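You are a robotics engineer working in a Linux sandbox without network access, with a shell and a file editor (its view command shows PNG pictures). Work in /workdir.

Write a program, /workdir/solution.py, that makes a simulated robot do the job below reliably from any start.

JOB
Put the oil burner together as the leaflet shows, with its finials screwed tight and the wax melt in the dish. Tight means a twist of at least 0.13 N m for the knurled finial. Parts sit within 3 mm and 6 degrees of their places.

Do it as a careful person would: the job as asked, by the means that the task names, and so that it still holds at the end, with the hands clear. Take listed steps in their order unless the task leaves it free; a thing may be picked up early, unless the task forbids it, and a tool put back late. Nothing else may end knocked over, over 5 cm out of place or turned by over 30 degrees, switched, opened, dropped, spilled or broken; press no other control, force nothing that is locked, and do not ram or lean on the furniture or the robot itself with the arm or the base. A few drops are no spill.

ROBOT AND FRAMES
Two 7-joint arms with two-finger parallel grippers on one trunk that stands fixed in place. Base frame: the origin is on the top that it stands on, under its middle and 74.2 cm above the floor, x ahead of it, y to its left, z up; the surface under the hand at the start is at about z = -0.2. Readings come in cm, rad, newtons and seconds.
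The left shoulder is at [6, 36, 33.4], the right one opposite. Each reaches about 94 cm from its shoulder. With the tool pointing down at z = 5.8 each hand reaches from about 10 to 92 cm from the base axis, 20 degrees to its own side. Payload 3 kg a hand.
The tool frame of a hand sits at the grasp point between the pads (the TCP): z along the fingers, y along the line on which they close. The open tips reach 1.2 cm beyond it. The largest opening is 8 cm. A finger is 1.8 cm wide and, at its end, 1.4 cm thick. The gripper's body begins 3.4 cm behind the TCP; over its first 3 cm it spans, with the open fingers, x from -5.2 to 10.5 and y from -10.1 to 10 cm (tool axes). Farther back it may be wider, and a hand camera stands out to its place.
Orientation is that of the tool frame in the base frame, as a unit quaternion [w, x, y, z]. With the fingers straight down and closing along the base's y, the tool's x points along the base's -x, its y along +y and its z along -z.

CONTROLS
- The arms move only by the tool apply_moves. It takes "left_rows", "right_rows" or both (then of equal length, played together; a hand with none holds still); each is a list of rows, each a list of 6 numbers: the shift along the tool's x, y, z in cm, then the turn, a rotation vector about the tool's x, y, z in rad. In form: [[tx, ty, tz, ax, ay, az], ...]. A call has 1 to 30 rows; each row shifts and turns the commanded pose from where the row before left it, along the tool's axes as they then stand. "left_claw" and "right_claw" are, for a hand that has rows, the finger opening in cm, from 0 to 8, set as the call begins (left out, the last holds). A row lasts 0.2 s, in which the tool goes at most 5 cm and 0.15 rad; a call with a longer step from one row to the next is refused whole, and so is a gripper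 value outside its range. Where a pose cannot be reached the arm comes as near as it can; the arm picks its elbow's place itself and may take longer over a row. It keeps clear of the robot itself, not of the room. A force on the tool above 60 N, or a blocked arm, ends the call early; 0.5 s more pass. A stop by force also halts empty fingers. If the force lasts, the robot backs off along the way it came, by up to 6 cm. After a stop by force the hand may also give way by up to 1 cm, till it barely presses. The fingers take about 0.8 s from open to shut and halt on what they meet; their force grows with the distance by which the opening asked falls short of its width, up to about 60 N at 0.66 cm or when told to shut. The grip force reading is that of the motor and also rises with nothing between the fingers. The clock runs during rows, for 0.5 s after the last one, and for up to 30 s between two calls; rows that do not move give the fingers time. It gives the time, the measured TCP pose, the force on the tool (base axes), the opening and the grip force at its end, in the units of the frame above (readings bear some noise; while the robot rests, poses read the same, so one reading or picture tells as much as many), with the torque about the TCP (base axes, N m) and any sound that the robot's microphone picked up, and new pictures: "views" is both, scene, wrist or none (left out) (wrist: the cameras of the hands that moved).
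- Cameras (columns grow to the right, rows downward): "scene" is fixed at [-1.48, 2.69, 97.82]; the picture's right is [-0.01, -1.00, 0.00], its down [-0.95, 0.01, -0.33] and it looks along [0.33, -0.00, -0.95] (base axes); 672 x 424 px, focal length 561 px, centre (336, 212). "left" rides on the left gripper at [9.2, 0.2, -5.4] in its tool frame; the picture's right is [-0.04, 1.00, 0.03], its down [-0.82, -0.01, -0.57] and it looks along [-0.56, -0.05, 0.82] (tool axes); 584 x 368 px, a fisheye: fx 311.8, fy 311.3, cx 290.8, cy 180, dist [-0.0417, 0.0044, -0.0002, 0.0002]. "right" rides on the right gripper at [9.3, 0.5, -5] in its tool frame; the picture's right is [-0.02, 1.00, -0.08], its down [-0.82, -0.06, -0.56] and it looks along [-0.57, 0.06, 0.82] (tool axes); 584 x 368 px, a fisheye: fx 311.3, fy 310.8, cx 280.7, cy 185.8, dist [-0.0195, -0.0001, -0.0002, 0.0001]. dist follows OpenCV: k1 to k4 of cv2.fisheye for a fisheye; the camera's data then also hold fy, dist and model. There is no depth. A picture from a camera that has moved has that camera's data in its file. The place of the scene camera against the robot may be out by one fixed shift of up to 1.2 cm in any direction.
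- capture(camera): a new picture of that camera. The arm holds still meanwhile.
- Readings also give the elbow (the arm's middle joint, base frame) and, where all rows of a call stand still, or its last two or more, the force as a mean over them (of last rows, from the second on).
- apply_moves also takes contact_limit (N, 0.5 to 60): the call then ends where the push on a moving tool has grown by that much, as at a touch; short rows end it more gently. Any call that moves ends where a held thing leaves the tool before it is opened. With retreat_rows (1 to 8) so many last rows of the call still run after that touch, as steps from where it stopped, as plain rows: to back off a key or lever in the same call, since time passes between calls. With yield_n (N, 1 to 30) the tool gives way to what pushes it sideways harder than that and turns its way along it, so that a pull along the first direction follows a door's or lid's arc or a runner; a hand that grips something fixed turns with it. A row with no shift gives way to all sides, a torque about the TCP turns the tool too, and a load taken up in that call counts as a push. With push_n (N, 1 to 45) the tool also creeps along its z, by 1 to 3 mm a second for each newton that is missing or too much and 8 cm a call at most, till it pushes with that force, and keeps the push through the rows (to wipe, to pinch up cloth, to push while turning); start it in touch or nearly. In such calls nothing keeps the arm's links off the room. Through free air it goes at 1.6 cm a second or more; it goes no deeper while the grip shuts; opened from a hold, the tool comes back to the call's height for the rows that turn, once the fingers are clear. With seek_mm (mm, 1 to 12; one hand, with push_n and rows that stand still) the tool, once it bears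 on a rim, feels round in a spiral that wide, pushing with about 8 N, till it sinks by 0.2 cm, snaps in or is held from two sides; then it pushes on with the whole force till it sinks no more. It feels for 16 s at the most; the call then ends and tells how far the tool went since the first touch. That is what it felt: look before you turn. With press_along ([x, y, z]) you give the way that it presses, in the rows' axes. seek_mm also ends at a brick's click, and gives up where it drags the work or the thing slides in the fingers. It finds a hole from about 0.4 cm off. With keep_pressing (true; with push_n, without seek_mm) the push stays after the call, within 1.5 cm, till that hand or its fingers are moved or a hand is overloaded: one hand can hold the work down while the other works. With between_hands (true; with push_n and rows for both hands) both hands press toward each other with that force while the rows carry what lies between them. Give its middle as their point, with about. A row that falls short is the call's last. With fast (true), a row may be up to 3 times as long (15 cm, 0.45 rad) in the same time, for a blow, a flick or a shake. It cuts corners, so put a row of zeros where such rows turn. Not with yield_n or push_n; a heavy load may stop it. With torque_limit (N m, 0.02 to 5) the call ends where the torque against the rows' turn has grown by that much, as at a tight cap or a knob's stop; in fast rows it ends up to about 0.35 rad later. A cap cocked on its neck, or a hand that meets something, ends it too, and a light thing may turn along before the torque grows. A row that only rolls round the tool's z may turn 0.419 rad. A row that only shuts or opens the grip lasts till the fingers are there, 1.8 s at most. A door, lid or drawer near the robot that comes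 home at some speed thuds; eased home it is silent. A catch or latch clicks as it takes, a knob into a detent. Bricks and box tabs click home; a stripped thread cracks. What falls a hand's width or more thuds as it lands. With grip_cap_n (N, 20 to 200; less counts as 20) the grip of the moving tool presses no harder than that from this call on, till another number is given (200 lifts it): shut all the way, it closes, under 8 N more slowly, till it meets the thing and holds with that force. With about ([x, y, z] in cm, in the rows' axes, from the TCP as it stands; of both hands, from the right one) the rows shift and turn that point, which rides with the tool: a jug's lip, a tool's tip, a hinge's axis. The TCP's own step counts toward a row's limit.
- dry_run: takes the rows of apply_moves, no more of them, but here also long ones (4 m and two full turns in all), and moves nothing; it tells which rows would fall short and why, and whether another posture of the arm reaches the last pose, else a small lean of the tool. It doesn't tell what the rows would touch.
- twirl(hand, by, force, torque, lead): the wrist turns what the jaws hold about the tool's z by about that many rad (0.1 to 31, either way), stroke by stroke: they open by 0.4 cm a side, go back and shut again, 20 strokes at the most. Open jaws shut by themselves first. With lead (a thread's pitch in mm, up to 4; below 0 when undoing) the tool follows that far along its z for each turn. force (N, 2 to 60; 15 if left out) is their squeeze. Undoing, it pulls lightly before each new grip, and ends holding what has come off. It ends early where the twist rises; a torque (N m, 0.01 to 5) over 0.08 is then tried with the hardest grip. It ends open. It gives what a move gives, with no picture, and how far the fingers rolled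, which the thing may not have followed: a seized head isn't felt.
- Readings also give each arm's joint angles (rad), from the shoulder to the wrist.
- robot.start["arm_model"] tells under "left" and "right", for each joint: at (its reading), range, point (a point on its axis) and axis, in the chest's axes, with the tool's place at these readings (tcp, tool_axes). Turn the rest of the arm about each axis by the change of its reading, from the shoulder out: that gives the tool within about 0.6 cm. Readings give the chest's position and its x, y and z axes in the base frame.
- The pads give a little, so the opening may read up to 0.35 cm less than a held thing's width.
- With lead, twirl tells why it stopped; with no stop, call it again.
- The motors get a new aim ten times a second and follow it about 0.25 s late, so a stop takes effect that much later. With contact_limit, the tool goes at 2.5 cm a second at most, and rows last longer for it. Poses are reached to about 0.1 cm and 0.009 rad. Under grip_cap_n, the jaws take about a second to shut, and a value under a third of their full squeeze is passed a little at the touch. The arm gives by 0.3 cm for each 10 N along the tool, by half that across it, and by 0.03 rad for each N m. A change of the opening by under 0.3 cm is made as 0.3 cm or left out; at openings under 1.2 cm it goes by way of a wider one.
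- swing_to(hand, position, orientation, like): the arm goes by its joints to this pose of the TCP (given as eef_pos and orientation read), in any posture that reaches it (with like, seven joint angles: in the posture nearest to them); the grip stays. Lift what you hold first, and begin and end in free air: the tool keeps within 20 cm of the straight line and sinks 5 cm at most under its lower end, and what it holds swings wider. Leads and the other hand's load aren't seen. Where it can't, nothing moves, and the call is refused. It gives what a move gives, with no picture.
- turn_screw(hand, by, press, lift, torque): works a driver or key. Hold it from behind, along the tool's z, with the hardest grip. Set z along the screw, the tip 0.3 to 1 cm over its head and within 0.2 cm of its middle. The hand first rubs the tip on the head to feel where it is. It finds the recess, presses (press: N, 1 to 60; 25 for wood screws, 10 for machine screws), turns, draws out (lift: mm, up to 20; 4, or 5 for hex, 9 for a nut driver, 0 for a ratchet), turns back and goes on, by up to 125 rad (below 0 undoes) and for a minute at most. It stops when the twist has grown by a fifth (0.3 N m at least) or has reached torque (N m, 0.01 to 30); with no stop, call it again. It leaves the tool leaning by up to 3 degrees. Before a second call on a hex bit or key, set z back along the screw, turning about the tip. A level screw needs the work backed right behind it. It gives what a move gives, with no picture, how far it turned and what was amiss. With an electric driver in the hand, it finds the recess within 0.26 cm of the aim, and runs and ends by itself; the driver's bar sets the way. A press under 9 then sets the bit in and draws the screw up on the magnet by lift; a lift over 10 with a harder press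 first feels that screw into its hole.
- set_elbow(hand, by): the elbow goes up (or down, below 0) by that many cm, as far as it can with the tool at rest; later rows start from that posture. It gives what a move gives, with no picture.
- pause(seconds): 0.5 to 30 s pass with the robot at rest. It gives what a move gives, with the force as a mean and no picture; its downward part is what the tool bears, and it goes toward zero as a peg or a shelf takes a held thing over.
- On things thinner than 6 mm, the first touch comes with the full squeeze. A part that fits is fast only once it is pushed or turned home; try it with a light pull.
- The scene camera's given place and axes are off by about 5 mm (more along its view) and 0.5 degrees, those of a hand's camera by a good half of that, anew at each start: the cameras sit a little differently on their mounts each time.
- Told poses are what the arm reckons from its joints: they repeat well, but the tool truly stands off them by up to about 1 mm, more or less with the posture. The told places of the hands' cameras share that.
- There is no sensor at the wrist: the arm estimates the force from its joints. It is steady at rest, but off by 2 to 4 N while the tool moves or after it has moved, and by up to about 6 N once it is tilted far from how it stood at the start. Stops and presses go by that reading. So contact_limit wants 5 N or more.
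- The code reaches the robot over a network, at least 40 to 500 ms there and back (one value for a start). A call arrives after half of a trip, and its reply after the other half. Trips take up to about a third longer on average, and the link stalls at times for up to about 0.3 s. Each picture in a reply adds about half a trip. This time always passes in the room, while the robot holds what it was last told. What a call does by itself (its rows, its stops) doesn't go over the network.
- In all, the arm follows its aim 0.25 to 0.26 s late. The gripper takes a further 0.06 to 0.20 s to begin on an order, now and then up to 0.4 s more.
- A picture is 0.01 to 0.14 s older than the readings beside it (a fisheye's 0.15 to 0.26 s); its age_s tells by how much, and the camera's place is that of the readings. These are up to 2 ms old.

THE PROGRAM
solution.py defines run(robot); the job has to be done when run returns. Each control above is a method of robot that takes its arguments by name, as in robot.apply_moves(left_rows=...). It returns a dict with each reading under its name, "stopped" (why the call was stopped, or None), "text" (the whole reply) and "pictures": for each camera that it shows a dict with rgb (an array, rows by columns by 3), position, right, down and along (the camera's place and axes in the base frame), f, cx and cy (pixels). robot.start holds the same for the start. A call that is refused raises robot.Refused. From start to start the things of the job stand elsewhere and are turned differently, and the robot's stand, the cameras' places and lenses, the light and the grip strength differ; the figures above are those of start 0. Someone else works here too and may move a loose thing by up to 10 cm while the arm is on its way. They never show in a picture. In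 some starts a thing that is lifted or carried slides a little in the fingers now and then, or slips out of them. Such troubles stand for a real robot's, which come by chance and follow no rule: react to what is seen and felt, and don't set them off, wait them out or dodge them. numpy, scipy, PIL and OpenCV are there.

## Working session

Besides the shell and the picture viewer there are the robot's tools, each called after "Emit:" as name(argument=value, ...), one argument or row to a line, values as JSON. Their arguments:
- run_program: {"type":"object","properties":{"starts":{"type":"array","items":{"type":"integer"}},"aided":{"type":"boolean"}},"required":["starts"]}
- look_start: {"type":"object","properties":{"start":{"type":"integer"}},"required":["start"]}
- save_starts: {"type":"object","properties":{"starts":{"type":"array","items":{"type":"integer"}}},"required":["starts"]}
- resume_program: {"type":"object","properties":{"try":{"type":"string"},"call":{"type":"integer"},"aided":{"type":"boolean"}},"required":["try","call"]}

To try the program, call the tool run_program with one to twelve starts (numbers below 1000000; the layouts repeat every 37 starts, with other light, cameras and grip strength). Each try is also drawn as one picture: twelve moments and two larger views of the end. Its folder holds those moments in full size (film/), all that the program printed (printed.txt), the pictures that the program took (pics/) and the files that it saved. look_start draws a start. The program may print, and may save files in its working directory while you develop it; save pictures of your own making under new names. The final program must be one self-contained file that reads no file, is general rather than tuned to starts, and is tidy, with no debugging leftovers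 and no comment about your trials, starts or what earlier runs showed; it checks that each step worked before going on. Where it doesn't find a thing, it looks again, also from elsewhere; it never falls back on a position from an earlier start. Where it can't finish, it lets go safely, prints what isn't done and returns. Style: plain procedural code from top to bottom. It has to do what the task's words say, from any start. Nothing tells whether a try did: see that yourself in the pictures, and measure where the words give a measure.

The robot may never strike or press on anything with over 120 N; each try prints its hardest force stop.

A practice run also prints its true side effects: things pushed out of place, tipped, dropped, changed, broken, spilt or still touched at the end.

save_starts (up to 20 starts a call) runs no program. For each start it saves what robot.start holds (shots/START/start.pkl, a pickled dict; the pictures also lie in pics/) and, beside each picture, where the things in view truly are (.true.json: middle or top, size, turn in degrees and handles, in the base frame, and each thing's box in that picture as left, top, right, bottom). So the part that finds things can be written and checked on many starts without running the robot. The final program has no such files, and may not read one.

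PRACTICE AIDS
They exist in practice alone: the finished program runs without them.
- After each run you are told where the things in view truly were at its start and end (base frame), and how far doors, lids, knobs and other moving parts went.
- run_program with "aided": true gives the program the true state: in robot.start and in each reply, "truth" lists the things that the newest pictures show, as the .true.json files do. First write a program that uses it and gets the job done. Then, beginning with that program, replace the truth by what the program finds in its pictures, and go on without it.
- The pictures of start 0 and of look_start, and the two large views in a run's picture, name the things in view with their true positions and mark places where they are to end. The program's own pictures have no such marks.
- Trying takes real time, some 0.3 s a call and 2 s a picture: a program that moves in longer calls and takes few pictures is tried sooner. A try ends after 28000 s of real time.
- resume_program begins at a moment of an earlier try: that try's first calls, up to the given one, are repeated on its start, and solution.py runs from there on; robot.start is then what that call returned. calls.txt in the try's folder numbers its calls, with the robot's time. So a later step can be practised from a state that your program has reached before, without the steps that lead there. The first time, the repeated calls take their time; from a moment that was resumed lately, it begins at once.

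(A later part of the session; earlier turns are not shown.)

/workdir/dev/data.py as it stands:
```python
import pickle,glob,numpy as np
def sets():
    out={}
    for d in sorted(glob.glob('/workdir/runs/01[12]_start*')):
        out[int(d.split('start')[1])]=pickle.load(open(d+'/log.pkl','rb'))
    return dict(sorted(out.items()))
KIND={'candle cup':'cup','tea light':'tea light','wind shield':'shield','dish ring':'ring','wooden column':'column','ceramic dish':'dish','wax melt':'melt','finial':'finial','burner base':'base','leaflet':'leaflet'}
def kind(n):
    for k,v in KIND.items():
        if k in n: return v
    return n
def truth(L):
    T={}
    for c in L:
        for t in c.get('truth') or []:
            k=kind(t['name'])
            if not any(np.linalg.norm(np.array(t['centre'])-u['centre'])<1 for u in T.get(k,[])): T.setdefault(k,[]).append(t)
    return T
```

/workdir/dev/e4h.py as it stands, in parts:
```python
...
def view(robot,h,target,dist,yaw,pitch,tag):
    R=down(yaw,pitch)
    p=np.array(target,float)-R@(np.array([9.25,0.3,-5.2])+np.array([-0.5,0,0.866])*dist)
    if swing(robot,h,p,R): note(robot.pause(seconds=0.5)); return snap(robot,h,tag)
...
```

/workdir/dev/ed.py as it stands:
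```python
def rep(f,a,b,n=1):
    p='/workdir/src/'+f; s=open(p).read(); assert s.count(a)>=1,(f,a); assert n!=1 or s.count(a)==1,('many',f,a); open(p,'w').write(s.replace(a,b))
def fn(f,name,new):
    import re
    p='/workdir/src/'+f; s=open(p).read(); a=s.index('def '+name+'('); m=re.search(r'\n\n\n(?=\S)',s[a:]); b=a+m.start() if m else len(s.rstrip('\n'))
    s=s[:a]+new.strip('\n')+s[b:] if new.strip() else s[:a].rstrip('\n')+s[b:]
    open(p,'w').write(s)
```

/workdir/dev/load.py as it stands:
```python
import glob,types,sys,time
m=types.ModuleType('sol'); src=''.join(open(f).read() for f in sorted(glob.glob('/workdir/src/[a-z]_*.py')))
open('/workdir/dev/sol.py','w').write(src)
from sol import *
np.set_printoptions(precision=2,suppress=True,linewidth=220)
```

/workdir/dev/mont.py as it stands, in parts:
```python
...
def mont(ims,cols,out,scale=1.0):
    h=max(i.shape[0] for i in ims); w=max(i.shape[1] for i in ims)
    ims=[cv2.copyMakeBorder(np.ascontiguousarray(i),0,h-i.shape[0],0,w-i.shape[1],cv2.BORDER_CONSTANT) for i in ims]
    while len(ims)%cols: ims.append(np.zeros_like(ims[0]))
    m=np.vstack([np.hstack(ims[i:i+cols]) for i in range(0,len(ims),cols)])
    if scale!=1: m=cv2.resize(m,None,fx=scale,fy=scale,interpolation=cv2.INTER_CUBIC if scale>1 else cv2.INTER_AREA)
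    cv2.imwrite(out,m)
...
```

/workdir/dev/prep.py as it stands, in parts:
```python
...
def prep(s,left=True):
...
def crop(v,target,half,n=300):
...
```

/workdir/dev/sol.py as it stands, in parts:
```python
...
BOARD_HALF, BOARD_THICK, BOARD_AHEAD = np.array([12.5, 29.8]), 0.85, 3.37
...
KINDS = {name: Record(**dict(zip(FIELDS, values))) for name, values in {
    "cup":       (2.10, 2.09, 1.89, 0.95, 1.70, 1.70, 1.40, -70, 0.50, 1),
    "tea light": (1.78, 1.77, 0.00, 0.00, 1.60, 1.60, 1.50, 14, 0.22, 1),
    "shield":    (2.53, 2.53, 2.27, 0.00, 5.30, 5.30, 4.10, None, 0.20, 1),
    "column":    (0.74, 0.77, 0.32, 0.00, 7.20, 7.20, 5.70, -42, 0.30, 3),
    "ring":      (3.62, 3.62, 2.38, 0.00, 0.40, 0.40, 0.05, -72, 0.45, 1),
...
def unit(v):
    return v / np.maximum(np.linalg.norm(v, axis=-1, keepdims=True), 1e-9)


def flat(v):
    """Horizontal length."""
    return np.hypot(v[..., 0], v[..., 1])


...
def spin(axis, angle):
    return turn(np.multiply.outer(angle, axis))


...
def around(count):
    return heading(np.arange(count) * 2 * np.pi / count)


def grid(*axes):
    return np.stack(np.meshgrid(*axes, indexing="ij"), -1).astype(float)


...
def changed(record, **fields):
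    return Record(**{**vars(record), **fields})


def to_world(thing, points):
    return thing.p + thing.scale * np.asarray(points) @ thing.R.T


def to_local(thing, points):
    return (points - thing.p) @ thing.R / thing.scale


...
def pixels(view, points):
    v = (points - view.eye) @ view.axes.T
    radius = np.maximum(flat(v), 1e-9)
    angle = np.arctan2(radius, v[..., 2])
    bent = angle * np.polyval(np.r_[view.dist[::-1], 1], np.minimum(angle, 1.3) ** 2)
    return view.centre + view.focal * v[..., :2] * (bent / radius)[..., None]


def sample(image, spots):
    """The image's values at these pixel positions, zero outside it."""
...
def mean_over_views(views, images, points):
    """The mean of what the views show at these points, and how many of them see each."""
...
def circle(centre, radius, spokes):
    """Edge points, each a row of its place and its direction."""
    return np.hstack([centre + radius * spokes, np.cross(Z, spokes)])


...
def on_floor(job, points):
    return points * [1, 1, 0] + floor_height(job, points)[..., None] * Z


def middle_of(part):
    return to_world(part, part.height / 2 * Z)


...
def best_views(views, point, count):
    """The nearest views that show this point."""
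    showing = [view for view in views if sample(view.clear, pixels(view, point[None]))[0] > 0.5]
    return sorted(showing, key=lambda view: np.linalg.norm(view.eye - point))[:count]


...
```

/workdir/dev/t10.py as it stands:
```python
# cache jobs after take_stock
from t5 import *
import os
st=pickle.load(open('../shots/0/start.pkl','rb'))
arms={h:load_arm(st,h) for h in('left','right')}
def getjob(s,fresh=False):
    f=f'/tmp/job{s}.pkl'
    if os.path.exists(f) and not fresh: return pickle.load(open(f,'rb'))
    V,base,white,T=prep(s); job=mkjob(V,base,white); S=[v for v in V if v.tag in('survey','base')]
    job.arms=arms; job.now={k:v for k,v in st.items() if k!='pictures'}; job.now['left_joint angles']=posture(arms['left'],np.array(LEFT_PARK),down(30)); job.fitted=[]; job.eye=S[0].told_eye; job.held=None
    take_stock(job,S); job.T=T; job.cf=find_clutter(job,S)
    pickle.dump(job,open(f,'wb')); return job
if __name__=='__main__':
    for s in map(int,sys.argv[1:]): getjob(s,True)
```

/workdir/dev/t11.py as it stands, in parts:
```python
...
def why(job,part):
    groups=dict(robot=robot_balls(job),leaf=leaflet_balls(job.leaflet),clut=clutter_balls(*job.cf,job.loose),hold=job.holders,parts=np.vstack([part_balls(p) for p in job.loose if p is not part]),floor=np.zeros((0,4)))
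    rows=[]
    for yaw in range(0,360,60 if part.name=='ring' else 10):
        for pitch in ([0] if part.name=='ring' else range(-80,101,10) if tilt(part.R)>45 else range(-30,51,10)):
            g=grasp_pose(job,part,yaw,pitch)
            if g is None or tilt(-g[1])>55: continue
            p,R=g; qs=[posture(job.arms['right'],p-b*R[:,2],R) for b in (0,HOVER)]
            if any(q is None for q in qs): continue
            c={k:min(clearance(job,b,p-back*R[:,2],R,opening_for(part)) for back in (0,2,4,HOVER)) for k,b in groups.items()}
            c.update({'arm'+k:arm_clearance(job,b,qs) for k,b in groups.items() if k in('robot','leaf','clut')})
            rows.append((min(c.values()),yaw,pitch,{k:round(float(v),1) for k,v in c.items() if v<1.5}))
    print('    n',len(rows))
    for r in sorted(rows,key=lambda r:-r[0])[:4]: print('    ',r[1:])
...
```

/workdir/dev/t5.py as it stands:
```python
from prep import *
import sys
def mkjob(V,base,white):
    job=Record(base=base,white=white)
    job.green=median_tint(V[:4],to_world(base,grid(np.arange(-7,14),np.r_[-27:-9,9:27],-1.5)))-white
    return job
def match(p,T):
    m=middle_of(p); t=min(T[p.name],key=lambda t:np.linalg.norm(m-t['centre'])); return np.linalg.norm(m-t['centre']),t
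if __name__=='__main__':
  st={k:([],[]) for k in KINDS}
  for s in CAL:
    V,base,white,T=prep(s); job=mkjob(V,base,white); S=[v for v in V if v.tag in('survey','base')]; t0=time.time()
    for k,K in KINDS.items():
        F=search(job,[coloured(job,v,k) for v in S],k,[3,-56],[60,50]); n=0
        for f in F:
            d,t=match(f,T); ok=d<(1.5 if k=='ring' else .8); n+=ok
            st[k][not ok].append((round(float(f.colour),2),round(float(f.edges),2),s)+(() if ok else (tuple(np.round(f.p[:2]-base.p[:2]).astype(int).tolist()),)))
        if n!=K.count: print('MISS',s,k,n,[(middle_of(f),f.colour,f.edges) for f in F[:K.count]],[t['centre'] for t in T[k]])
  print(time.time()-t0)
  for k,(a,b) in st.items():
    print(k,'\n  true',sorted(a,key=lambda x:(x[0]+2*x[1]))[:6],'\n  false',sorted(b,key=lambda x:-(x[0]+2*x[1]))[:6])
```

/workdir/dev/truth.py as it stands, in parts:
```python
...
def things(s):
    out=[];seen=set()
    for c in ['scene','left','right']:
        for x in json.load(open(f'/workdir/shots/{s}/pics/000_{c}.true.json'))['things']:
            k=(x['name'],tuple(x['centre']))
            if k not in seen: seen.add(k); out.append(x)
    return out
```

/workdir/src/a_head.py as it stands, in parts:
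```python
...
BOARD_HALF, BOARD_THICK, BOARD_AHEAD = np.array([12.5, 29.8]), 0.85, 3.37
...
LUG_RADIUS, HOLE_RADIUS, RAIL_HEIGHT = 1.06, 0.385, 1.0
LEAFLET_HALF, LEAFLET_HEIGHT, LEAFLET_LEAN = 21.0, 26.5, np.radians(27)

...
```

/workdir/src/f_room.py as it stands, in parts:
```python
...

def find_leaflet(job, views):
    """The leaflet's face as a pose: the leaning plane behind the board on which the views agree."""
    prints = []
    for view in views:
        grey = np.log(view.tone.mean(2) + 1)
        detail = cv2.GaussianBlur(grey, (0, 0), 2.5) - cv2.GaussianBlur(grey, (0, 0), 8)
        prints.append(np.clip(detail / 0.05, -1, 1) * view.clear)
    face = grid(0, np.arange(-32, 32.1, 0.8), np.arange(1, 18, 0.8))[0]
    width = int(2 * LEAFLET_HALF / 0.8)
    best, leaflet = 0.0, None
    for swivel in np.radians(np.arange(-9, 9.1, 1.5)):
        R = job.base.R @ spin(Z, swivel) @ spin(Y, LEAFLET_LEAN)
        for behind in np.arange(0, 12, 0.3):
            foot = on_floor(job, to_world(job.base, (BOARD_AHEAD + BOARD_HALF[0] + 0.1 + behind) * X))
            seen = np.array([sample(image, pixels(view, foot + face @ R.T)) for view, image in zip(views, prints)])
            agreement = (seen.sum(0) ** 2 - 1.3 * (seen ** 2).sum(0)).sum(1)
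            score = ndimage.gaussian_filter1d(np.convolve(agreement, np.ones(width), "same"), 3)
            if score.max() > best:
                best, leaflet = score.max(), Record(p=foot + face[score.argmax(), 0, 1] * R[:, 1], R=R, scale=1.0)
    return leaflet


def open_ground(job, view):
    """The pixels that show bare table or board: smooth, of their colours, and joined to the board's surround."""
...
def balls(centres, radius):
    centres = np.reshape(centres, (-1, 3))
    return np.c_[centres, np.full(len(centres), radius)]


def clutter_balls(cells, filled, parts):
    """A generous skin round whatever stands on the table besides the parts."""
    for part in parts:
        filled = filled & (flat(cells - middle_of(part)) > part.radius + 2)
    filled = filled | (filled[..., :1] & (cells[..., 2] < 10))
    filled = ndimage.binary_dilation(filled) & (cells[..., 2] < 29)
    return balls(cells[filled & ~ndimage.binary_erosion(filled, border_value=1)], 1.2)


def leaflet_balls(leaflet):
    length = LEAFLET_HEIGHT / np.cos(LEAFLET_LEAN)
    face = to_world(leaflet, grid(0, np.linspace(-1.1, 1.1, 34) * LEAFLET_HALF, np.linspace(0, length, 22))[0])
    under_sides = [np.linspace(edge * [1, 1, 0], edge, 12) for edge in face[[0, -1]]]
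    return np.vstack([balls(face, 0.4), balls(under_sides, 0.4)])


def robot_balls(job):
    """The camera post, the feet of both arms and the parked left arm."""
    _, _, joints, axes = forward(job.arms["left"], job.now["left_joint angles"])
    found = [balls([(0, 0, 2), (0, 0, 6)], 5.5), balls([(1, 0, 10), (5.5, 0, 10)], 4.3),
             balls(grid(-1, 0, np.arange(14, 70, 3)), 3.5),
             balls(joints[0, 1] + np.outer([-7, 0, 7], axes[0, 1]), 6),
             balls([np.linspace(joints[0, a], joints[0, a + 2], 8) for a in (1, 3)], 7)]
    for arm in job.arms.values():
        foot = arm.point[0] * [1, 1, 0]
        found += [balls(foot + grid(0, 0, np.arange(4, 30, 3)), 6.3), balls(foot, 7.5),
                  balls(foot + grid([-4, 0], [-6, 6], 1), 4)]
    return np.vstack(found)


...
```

View /workdir/v/a.png

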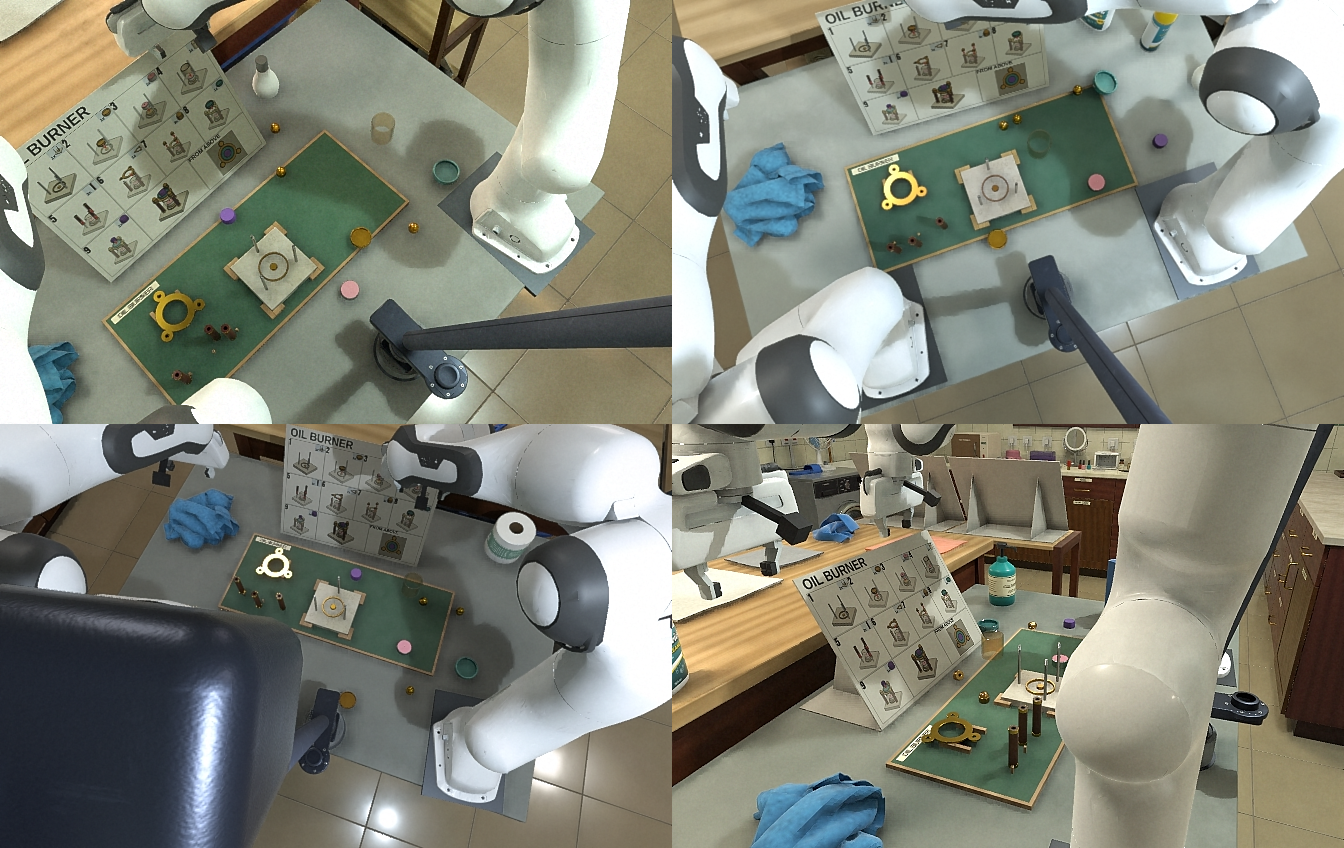

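```bash
cd /workdir/dev; cat > top.py <<'E'
from t10 import *
def top(job,T=None,k=4):
    im=np.full((80*k,130*k,3),255,np.uint8); to=lambda p:(int((62-p[1])*k),int((75-p[0])*k))
    B=job.room[np.argsort(job.room[:,2])]
    for b in B:
        c=cv2.applyColorMap(np.uint8([[np.clip(b[2]/30*255,0,255)]]),cv2.COLORMAP_JET)[0,0].tolist()
        cv2.circle(im,to(b),max(int(b[3]*k),1),c,-1)
    for p in job.loose: cv2.circle(im,to(middle_of(p)),int(p.radius*k),(0,0,0),1)
    cv2.polylines(im,[np.array([to(to_world(job.base,[BOARD_AHEAD+a*12.5,b*29.8,0])) for a,b in((1,1),(1,-1),(-1,-1),(-1,1))])],True,(0,128,0))
    for n,ts in (T or {}).items():
        if n in KINDS or n=='base': continue
        for t in ts:
            c=np.array(t['centre']); sz=np.array(t['size']); R=spin(Z,np.radians(t.get('turn',0) or 0))
            cv2.polylines(im,[np.array([to(c+R@(sz*[a,b,0]/2)) for a,b in((1,1),(1,-1),(-1,-1),(-1,1))])],True,(255,0,255)); cv2.putText(im,f"{t['foot_top_z'][1]:.0f}",to(c),0,.4,(0,0,0))
    return im
if __name__=='__main__':
    J=[getjob(s) for s in map(int,sys.argv[1:])]; print(J[0].T['leaflet'])
    mont([top(j,j.T) for j in J],3,'/workdir/v/a.png',1)
E
python3 top.py 0 4 10 13 16 18
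```

```text
[{'name': 'oil burner leaflet', 'centre': [60.3, 9.4, 13.0], 'size': [42.0, 19.3, 26.5], 'yaw': -88.0, 'tilt': 0, 'foot_top_z': [-0.2, 26.3]}]Traceback (most recent call last):
  File "/workdir/dev/top.py", line 18, in <module>
    mont([top(j,j.T) for j in J],3,'/workdir/v/a.png',1)
          ~~~^^^^^^^
  File "/workdir/dev/top.py", line 13, in top
    c=np.array(t['centre']); sz=np.array(t['size']); R=spin(Z,np.radians(t.get('turn',0) or 0))
                                         ~^^^^^^^^
KeyError: 'size'
```

View /workdir/v/a.png

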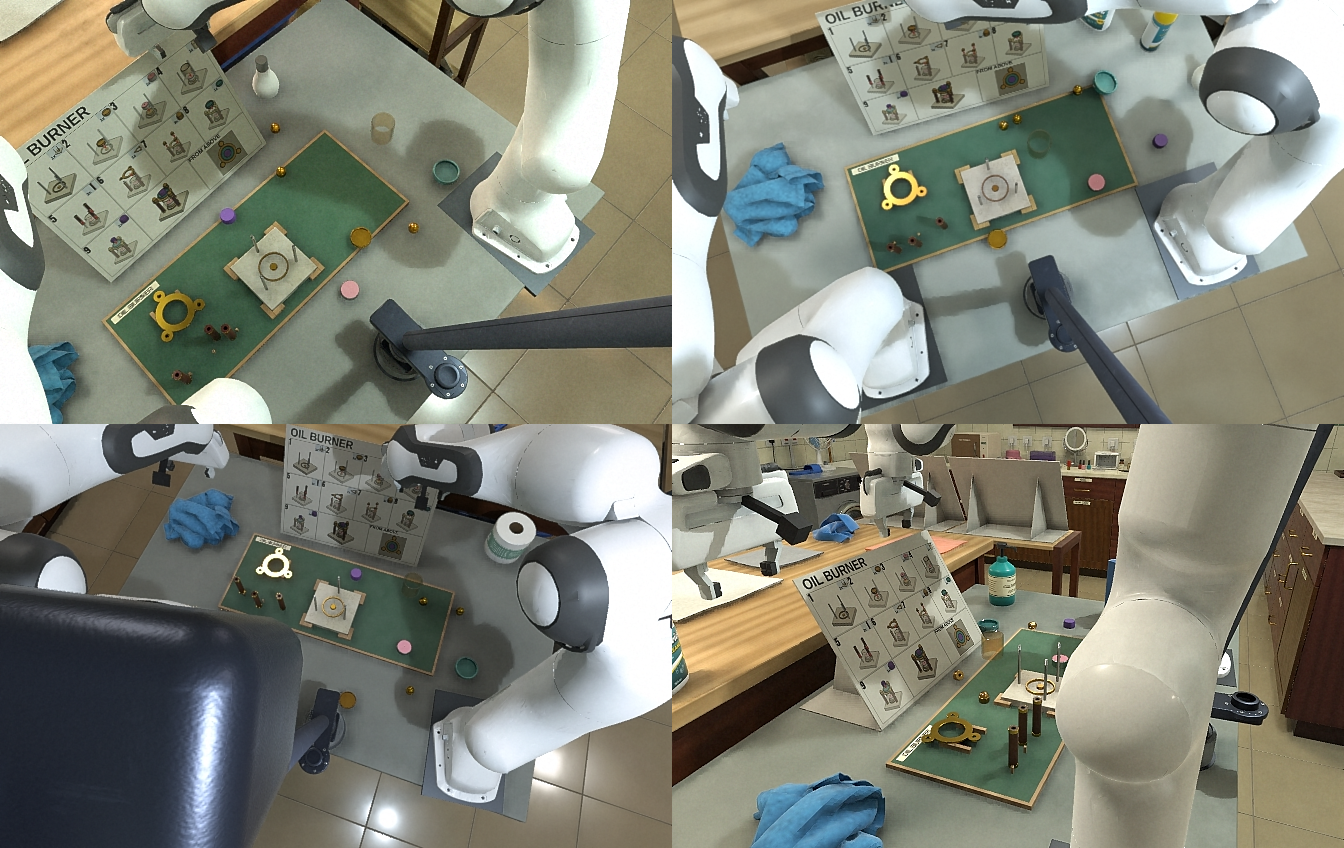

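```bash
cd /workdir/dev; sed -i "s/        for t in ts:/        for t in ts:\n            if 'size' not in t: continue/; s/t.get('turn',0)/t.get('yaw',0)/" top.py; python3 top.py 0 4 10 13 16 18
```

```text
[{'name': 'oil burner leaflet', 'centre': [60.3, 9.4, 13.0], 'size': [42.0, 19.3, 26.5], 'yaw': -88.0, 'tilt': 0, 'foot_top_z': [-0.2, 26.3]}]
```

View /workdir/v/a.png

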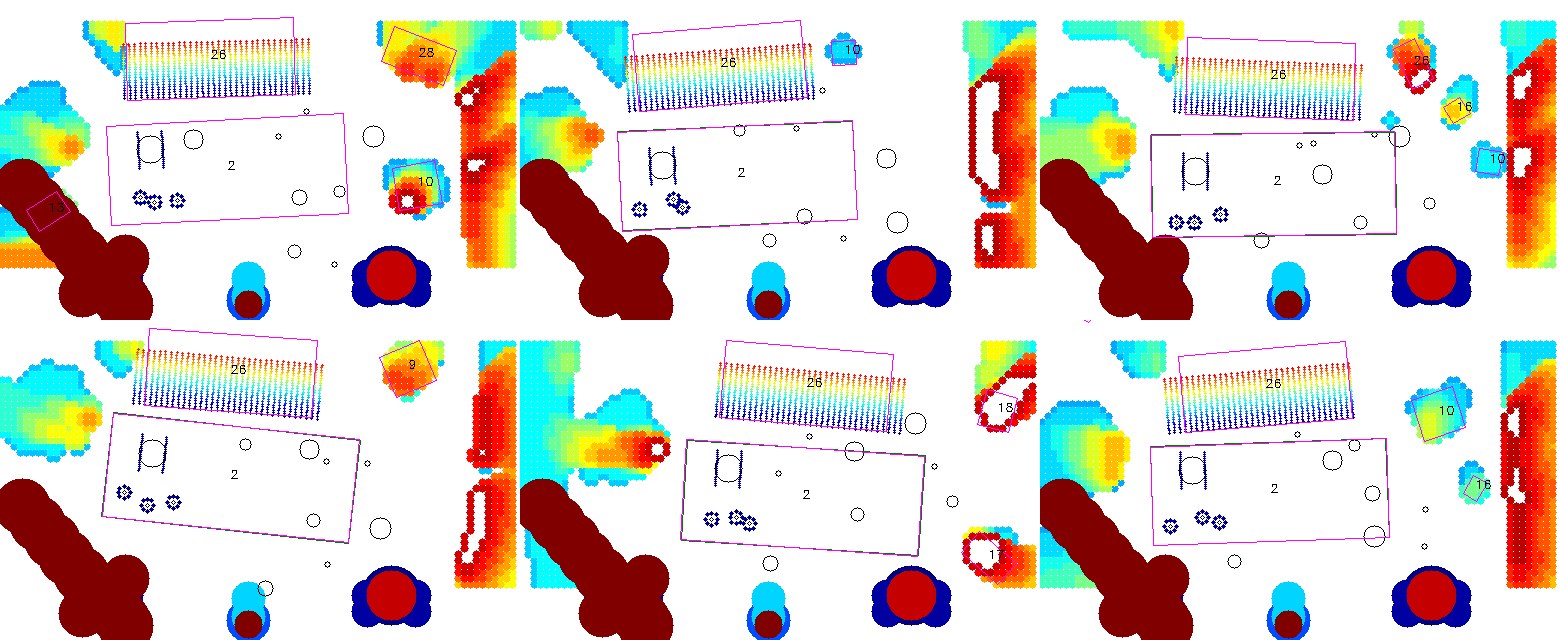

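```bash
cd /workdir/dev; cat truth.py; python3 - <<'E'
from prep import *
V,base,white,T=prep(13)
ims=[]
for v in V:
    if sample(v.clear,pixels(v,np.array([[4.,0,6]])))[0]>.5:
        im,to=crop(v,np.array([4.,0,6]),11,420)
        for z in (0,):
            for q in to(5*around(24)+z*Z): cv2.circle(im,tuple(np.round(q).astype(int)),1,(0,0,255),-1)
        cv2.putText(im,f'{v.tag} {v.eye.round()}',(3,14),0,.5,(0,255,255),1); ims.append(im)
print(len(ims)); mont(ims[:8],4,'/workdir/v/a.png',1)
E
```

```text
import json
def things(s):
    out=[];seen=set()
    for c in ['scene','left','right']:
        for x in json.load(open(f'/workdir/shots/{s}/pics/000_{c}.true.json'))['things']:
            k=(x['name'],tuple(x['centre']))
            if k not in seen: seen.add(k); out.append(x)
    return out
8
```

View /workdir/v/a.png

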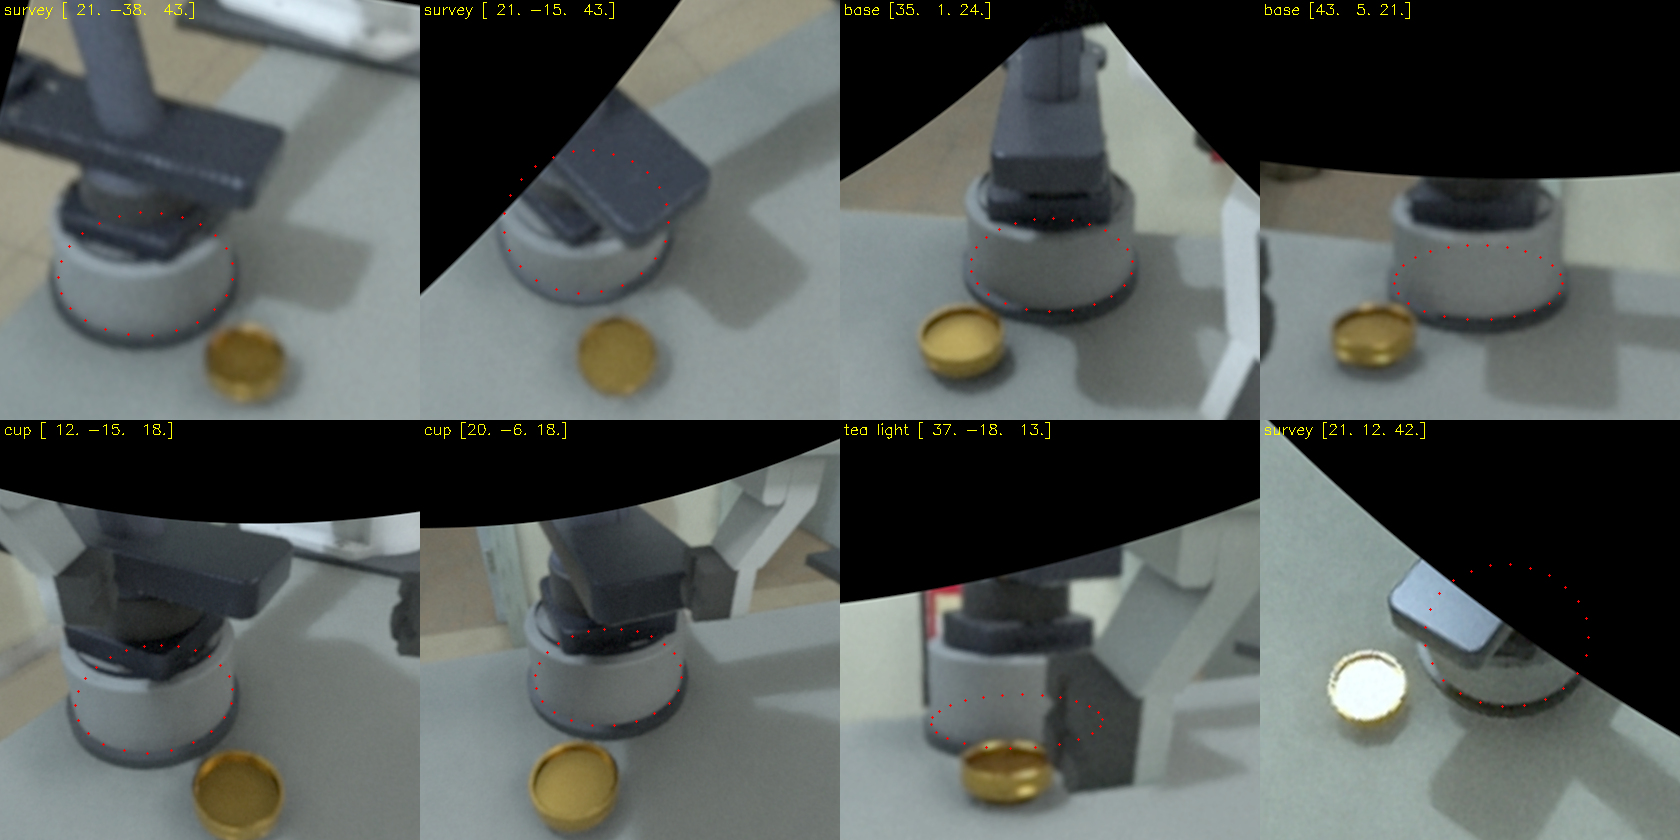

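```bash
cd /workdir/dev; python3 - <<'E'
from prep import *
V,base,white,T=prep(13)
tg=np.array([4.,0,6])
W=[v for v in V if sample(v.clear,pixels(v,tg[None]))[0]>.5]
def ray(i,u,w):
    v=W[i]; z=unit(tg-v.eye); x=unit(np.cross(z,Z)); y=np.cross(z,x)
    return v.eye,unit(tg+(u/419*2-1)*11*x+(w/419*2-1)*11*y-v.eye)
def tri(obs):
    A=0;b=0
    for o in obs:
        e,d=ray(*o); M=np.eye(3)-np.outer(d,d); A=A+M; b=b+M@e
    return np.linalg.solve(A,b)
print('top +y',tri([(0,284,130),(1,291,175),(2,266,152),(4,294,120)]))
print('top -y',tri([(0,251,183),(1,220,235),(2,152,153),(4,261,160)]))
print('bot -y',tri([(0,246,209),(2,155,182),(4,251,199),(5,170,203)]))
print('block -y top',tri([(0,175,242),(2,149,203),(4,165,236)]))
print('drum top front',tri([(2,210,243),(3,218,240),(0,190,262)]))
from truth import things
import collections
D=[]
for s in range(40):
    Ts=things(s)
    P=[t for t in Ts if kind(t['name']) in KINDS]; O=[t for t in Ts if kind(t['name']) not in KINDS and 'size' in t and kind(t['name']) not in('base',) and 'board' not in t['name'] and 'jig' not in t['name']]
    for p in P:
        c=np.array(p['centre'])
        if flat(c)<14: print('near post',s,p['name'],c)
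        if flat(c-[6,-36,0])<17: print('near foot',s,p['name'],c)
        for o in O:
            l=(c-o['centre'])@spin(Z,np.radians(o.get('yaw') or 0)); d=np.linalg.norm(np.maximum(np.abs(l[:2])-np.array(o['size'][:2])/2,0))
            D.append((round(d,1),s,p['name'],o['name'],o['foot_top_z'][1]))
print(*[d for d in sorted(D) if 'leaflet' not in d[3]][:14],sep='\n'); print(*[d[:3] for d in sorted(D) if 'leaflet' in d[3]][:24])
E
```

```text
top +y [ 7.14  2.42 10.67]
top -y [ 7.42 -2.48 10.86]
bot -y [ 7.15 -2.66  9.18]
block -y top [ 3.44 -3.2   6.13]
drum top front [ 2.78 -0.12  3.02]
near foot 0 knurled finial [  9.  -21.7   0.8]
near foot 1 ceramic dish [ 17.7 -46.5   0. ]
near foot 2 knurled finial [ 21.1 -28.3   1.4]
near foot 4 ceramic dish [ 19.4 -32.5   1. ]
near foot 5 ceramic dish [ 20.4 -38.9   0.4]
near foot 6 lavender wax melt [ 18.6 -26.4  -0.1]
near post 7 candle cup [10.3  0.   0. ]
near foot 8 knurled finial [ 21.  -29.1   0.7]
near foot 8 knurled finial [ 16.1 -23.7   1.6]
near post 13 candle cup [ 8.  -4.4  0.1]
near foot 14 glass wind shield [ 11.5 -23.5   2.7]
near foot 15 ceramic dish [ 16.7 -46.4   0.5]
near foot 18 knurled finial [ 18.4 -34.3   0.8]
near foot 22 knurled finial [ 20.7 -35.5   0.1]
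near post 23 pink tea light [10.3 -2.5  0.5]
near post 25 pink tea light [10.2  2.9  0. ]
near foot 25 knurled finial [ 16.6 -23.9   0.3]
near post 26 pink tea light [12.5 -5.9  0.7]
near foot 26 ceramic dish [ 11.5 -22.6   0.9]
near foot 27 knurled finial [ 10.7 -21.6   0.2]
near post 28 candle cup [12.1  3.   0.4]
near post 29 pink tea light [12.8  5.  -0.1]
near foot 29 ceramic dish [ 18.3 -32.    0.1]
near foot 30 glass wind shield [ 16.9 -25.2   2.2]
near foot 33 knurled finial [ 19.9 -37.4   0.4]
near foot 35 pink tea light [ 10.4 -21.9   0.1]
near foot 35 glass wind shield [ 18.4 -37.3   1.9]
near foot 35 knurled finial [ 22.9 -35.1   0.3]
near foot 36 glass wind shield [ 16.6 -43.6   2.3]
near foot 38 ceramic dish [ 17.7 -46.5   0. ]
near foot 39 knurled finial [ 21.1 -28.3   1.4]
(np.float64(6.9), 4, 'knurled finial', 'light bulb', 10.4)
(np.float64(8.7), 35, 'knurled finial', 'laundry detergent', 27.9)
(np.float64(10.7), 17, 'glass wind shield', 'cleanser dispenser', 17.7)
(np.float64(11.6), 19, 'lavender wax melt', 'light bulb', 9.5)
(np.float64(11.6), 35, 'knurled finial', 'laundry detergent', 27.9)
(np.float64(12.0), 31, 'ceramic dish', 'laundry detergent', 27.8)
(np.float64(12.9), 15, 'glass wind shield', 'wrapped toilet roll', 9.5)
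(np.float64(13.0), 20, 'ceramic dish', 'laundry detergent', 27.8)
(np.float64(13.6), 12, 'knurled finial', 'deodorant can', 16.3)
(np.float64(13.8), 35, 'lavender wax melt', 'laundry detergent', 27.9)
(np.float64(14.0), 24, 'knurled finial', 'wash powder box', 16.4)
(np.float64(14.0), 30, 'knurled finial', 'wash powder box', 16.2)
(np.float64(15.0), 14, 'wooden column', 'cleanser dispenser', 17.8)
(np.float64(16.2), 12, 'knurled finial', 'deodorant can', 16.3)
(np.float64(2.8), 18, 'knurled finial') (np.float64(2.9), 16, 'knurled finial') (np.float64(3.7), 22, 'knurled finial') (np.float64(3.7), 30, 'lavender wax melt') (np.float64(3.8), 34, 'knurled finial') (np.float64(3.9), 4, 'knurled finial') (np.float64(4.2), 6, 'knurled finial') (np.float64(4.4), 3, 'lavender wax melt') (np.float64(4.4), 12, 'knurled finial') (np.float64(4.4), 21, 'knurled finial') (np.float64(4.9), 0, 'knurled finial') (np.float64(5.0), 26, 'knurled finial') (np.float64(5.3), 25, 'knurled finial') (np.float64(5.6), 16, 'glass wind shield') (np.float64(5.7), 34, 'glass wind shield') (np.float64(5.8), 33, 'glass wind shield') (np.float64(5.9), 15, 'knurled finial') (np.float64(6.0), 19, 'glass wind shield') (np.float64(6.1), 1, 'knurled finial') (np.float64(6.1), 10, 'knurled finial') (np.float64(6.1), 20, 'glass wind shield') (np.float64(6.1), 24, 'knurled finial') (np.float64(6.1), 38, 'knurled finial') (np.float64(6.2), 6, 'knurled finial')
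```

```bash
cd /workdir/dev; python3 - <<'E'
from t10 import *
ims=[]
for s in (0,4,10,16,18,30):
    V,base,white,T=prep(s); job=getjob(s); L=job.leaflet
    face=to_world(L,grid(0,np.linspace(28,-28,560),np.linspace(16,-3,190))[0]).transpose(1,0,2)
    for v in best_views([v for v in V if v.tag in('survey','base')],to_world(L,[0,-21,3]),8)[::3][:3]:
        uv=pixels(v,face).astype(np.float32); im=cv2.remap(v.rgb,uv[...,0],uv[...,1],1)[...,::-1].copy(); cv2.putText(im,f'{s} {v.eye.round()}',(3,14),0,.5,(0,255,255),1); ims.append(im)
    while len(ims)%3: ims.append(ims[-1]*0)
mont(ims,3,'/workdir/v/a.png',1)
E
```

```text
(no output)
```

View /workdir/v/a.png

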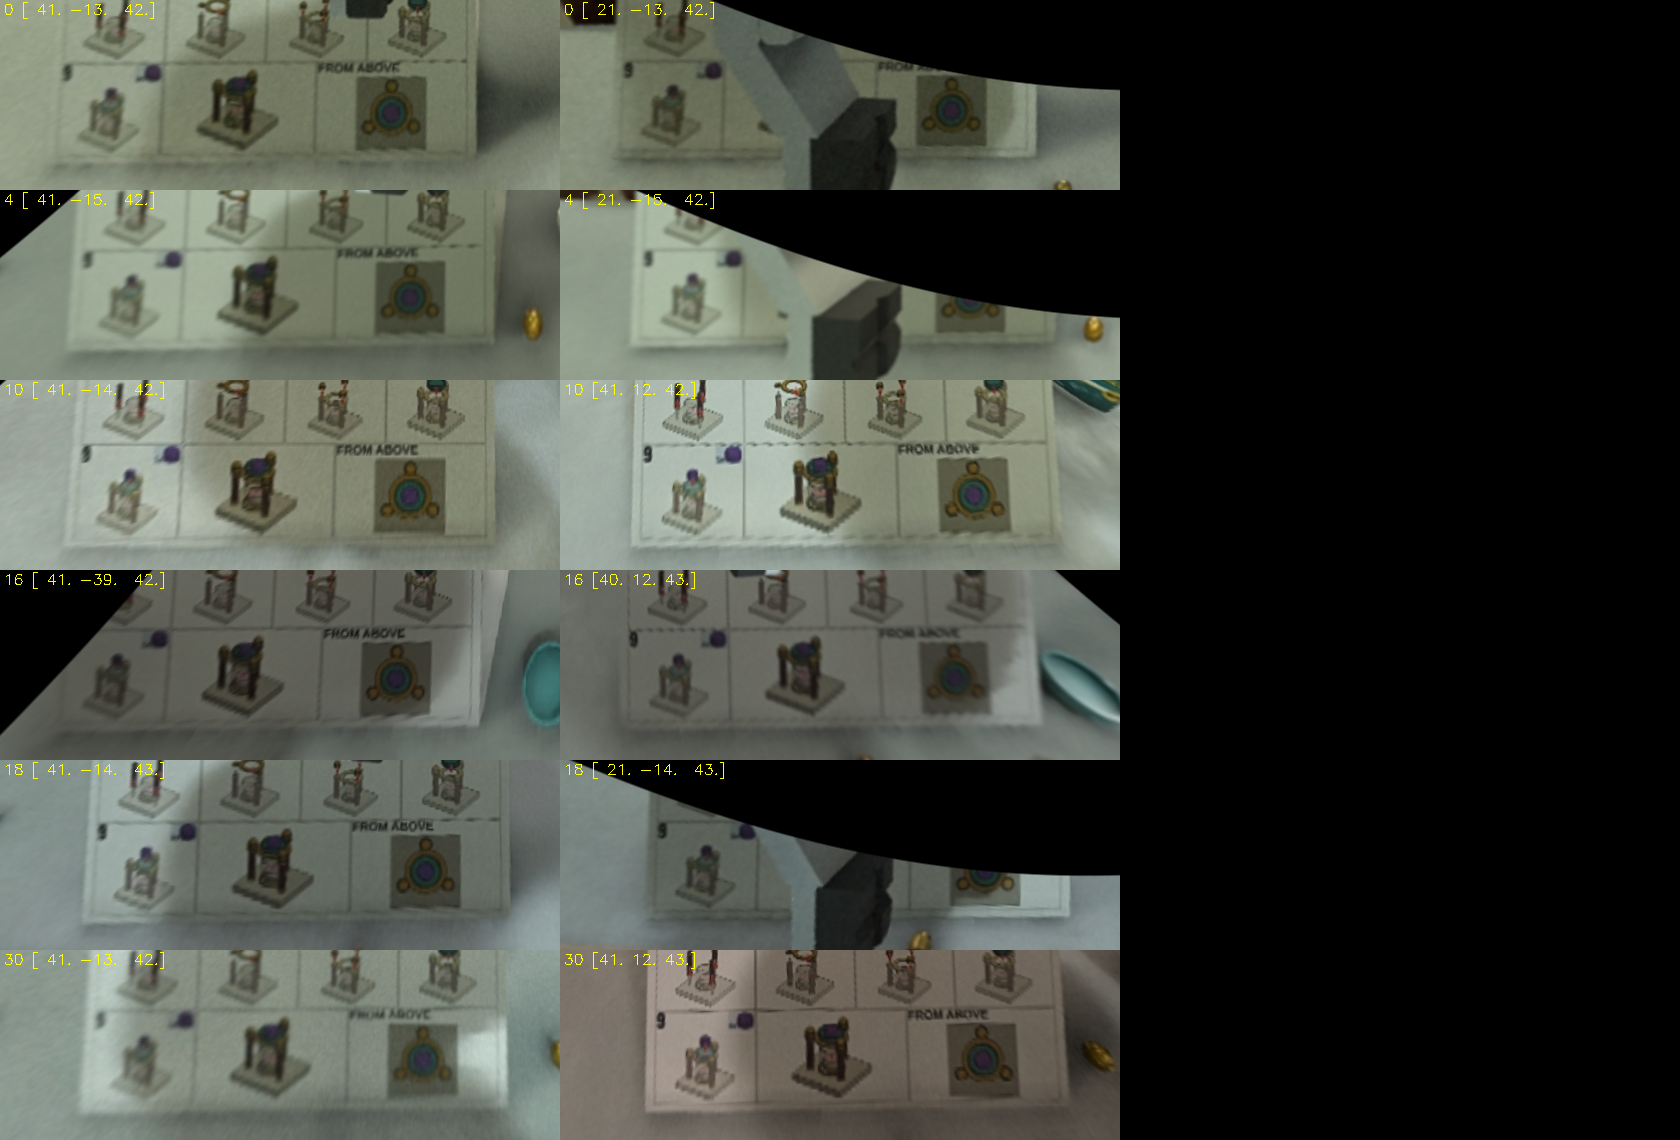

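```bash
cd /workdir/dev; python3 - <<'E'
from ed import *
fn('f_room.py','find_leaflet','''
def find_leaflet(job, views):
    """The leaflet's face as a pose: the leaning plane behind the board on which the views agree."""
    greys = [np.log(view.tone.mean(2) + 1) for view in views]
    prints = [np.clip((cv2.GaussianBlur(grey, (0, 0), 2.5) - cv2.GaussianBlur(grey, (0, 0), 8)) / 0.05, -1, 1)
              * view.clear for view, grey in zip(views, greys)]
    face = grid(0, np.arange(-32, 32.1, 0.8), np.arange(1, 18, 0.8))[0]
    width = int(2 * LEAFLET_HALF / 0.8)
    planes = []
    for swivel, behind in grid(np.radians(np.arange(-9, 9.1, 1.5)), np.arange(0.1, 12, 0.3)).reshape(-1, 2):
        R = job.base.R @ spin(Z, swivel) @ spin(Y, LEAFLET_LEAN)
        foot = on_floor(job, to_world(job.base, (BOARD_AHEAD + BOARD_HALF[0] + behind) * X))
        seen = np.array([sample(image, pixels(view, foot + face @ R.T)) for view, image in zip(views, prints)])
        agreement = (seen.sum(0) ** 2 - 1.3 * (seen ** 2).sum(0)).sum(1)
        score = ndimage.gaussian_filter1d(np.convolve(agreement, np.ones(width), "same"), 3)
        planes.append(Record(p=foot + face[score.argmax(), 0, 1] * R[:, 1], R=R, scale=1.0, score=score.max()))
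    leaflet = max(planes, key=lambda plane: plane.score)
    # The edges of the dark plan in its lowest row tell how far to the side it stands.
    shifts = np.outer(np.arange(-4, 4, 0.2), Y)
    bands = grid(0, LEAFLET_PLAN + np.array([-4, -3, 3, 4]), np.arange(2, 7, 0.5))
    light = mean_over_views(views, greys, to_world(leaflet, shifts[:, None, None] + bands))[0].mean(2)
    return changed(leaflet, p=to_world(leaflet, shifts[np.argmax(light @ [1, -1, -1, 1])]))
''')
rep('a_head.py','LEAFLET_HALF, LEAFLET_HEIGHT, LEAFLET_LEAN = 21.0, 26.5, np.radians(27)','LEAFLET_HALF, LEAFLET_HEIGHT, LEAFLET_LEAN, LEAFLET_PLAN = 21.0, 26.5, np.radians(27), -12.5')
rep('f_room.py','np.linspace(-1.1, 1.1, 34) * LEAFLET_HALF','np.linspace(-1.01, 1.01, 34) * LEAFLET_HALF')
rep('f_room.py','''    found = [balls([(0, 0, 2), (0, 0, 6)], 5.5), balls([(1, 0, 10), (5.5, 0, 10)], 4.3),
             balls(grid(-1, 0, np.arange(14, 70, 3)), 3.5),
''','''    found = [balls([(0, 0, 0), (0, 0, 3.5)], 5.5), balls(grid(np.arange(-11.5, 7, 1.5), [-1.7, 0, 1.7], 10), 1.4),
             balls(grid(0, 0, np.arange(12, 70, 2)), 2.5),
''')
fn('f_room.py','clutter_balls','''
def clutter_balls(cells, filled, parts):
    """A generous skin round whatever stands on the table besides the parts and what they hide."""
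    by_parts = np.min([flat(cells - middle_of(part)) - part.radius for part in parts], axis=0, initial=np.inf)
    labels, count = ndimage.label(filled & (by_parts > 2))
    stands_alone = np.bincount(labels[(by_parts > 7) | (cells[..., 2] > 7)], minlength=count + 1) > 0
    filled = stands_alone[labels] & (labels > 0)
    filled = filled | (filled[..., :1] & (cells[..., 2] < 10))
    filled = ndimage.binary_dilation(filled) & (cells[..., 2] < 29)
    return balls(cells[filled & ~ndimage.binary_erosion(filled, border_value=1)], 1.2)
''')
E
(python3 t10.py 0 1 2 4 8 10 13 16 & python3 t10.py 17 18 21 24 30 33 52 56; wait) 2>&1 | tail
python3 - <<'E'
from top import *
J=[getjob(s) for s in CAL]
for s,j in zip(CAL,J):
    t=j.T['leaflet'][0]; print(s,to_local(j.leaflet,np.array(t['centre'])).round(2),end=' | ')
mont([top(j,j.T,3) for j in J],4,'/workdir/v/a.png',1)
E
python3 t11.py 0 4 10 13 16
```

```text
0 [ 2.29  0.03 16.05] | 1 [ 2.63  0.43 15.81] | 2 [ 2.25  0.17 16.11] | 4 [ 2.55  0.32 16.27] | 8 [ 2.26  0.14 16.11] | 10 [ 2.22  0.07 16.11] | 13 [ 2.46  0.28 16.29] | 16 [ 2.4   0.62 16.74] | 17 [ 2.48  0.66 16.24] | 18 [ 2.32  0.31 16.13] | 21 [ 2.59 -0.06 16.27] | 24 [ 2.53  0.24 16.22] | 30 [ 2.39 -0.   16.19] | 33 [ 2.29  0.12 16.1 ] | 52 [ 2.42  0.29 16.17] | 56 [ 2.41  0.19 16.15] | 0 ring [37.57 24.34  1.78] 0.0
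    n 5
     (120, 0, {'hold': 0.6, 'parts': 0.1})
     (300, 0, {'hold': 0.6, 'parts': 0.1})
     (0, 0, {'hold': -0.4})
     (60, 0, {'hold': -0.4})
4 finial [ 52.26 -13.59  -0.04] 8.537736462515939e-07
    n 237
     (30, -10, {'leaf': -0.3, 'clut': 0.7, 'armleaf': -0.2})
     (10, -10, {'leaf': -0.6, 'armleaf': -0.4})
     (20, -10, {'leaf': -0.6, 'armleaf': -0.3})
     (40, -10, {'leaf': -0.2, 'clut': -0.6, 'armleaf': -0.1})
16 finial [ 38.98 -40.76   0.3 ] 89.69754001186107
    n 0
16 finial [45.02 -9.8   0.81] 115.38718316505165
    n 14
     (130, 100, {'leaf': -1.7, 'parts': -0.8, 'armleaf': -1.1})
     (120, 100, {'leaf': -1.5, 'parts': 0.2, 'armleaf': -1.8})
     (130, 90, {'leaf': -1.8, 'parts': -1.1, 'armleaf': -2.7})
     (120, 90, {'leaf': -2.8, 'parts': -0.1, 'armleaf': -3.4})
```

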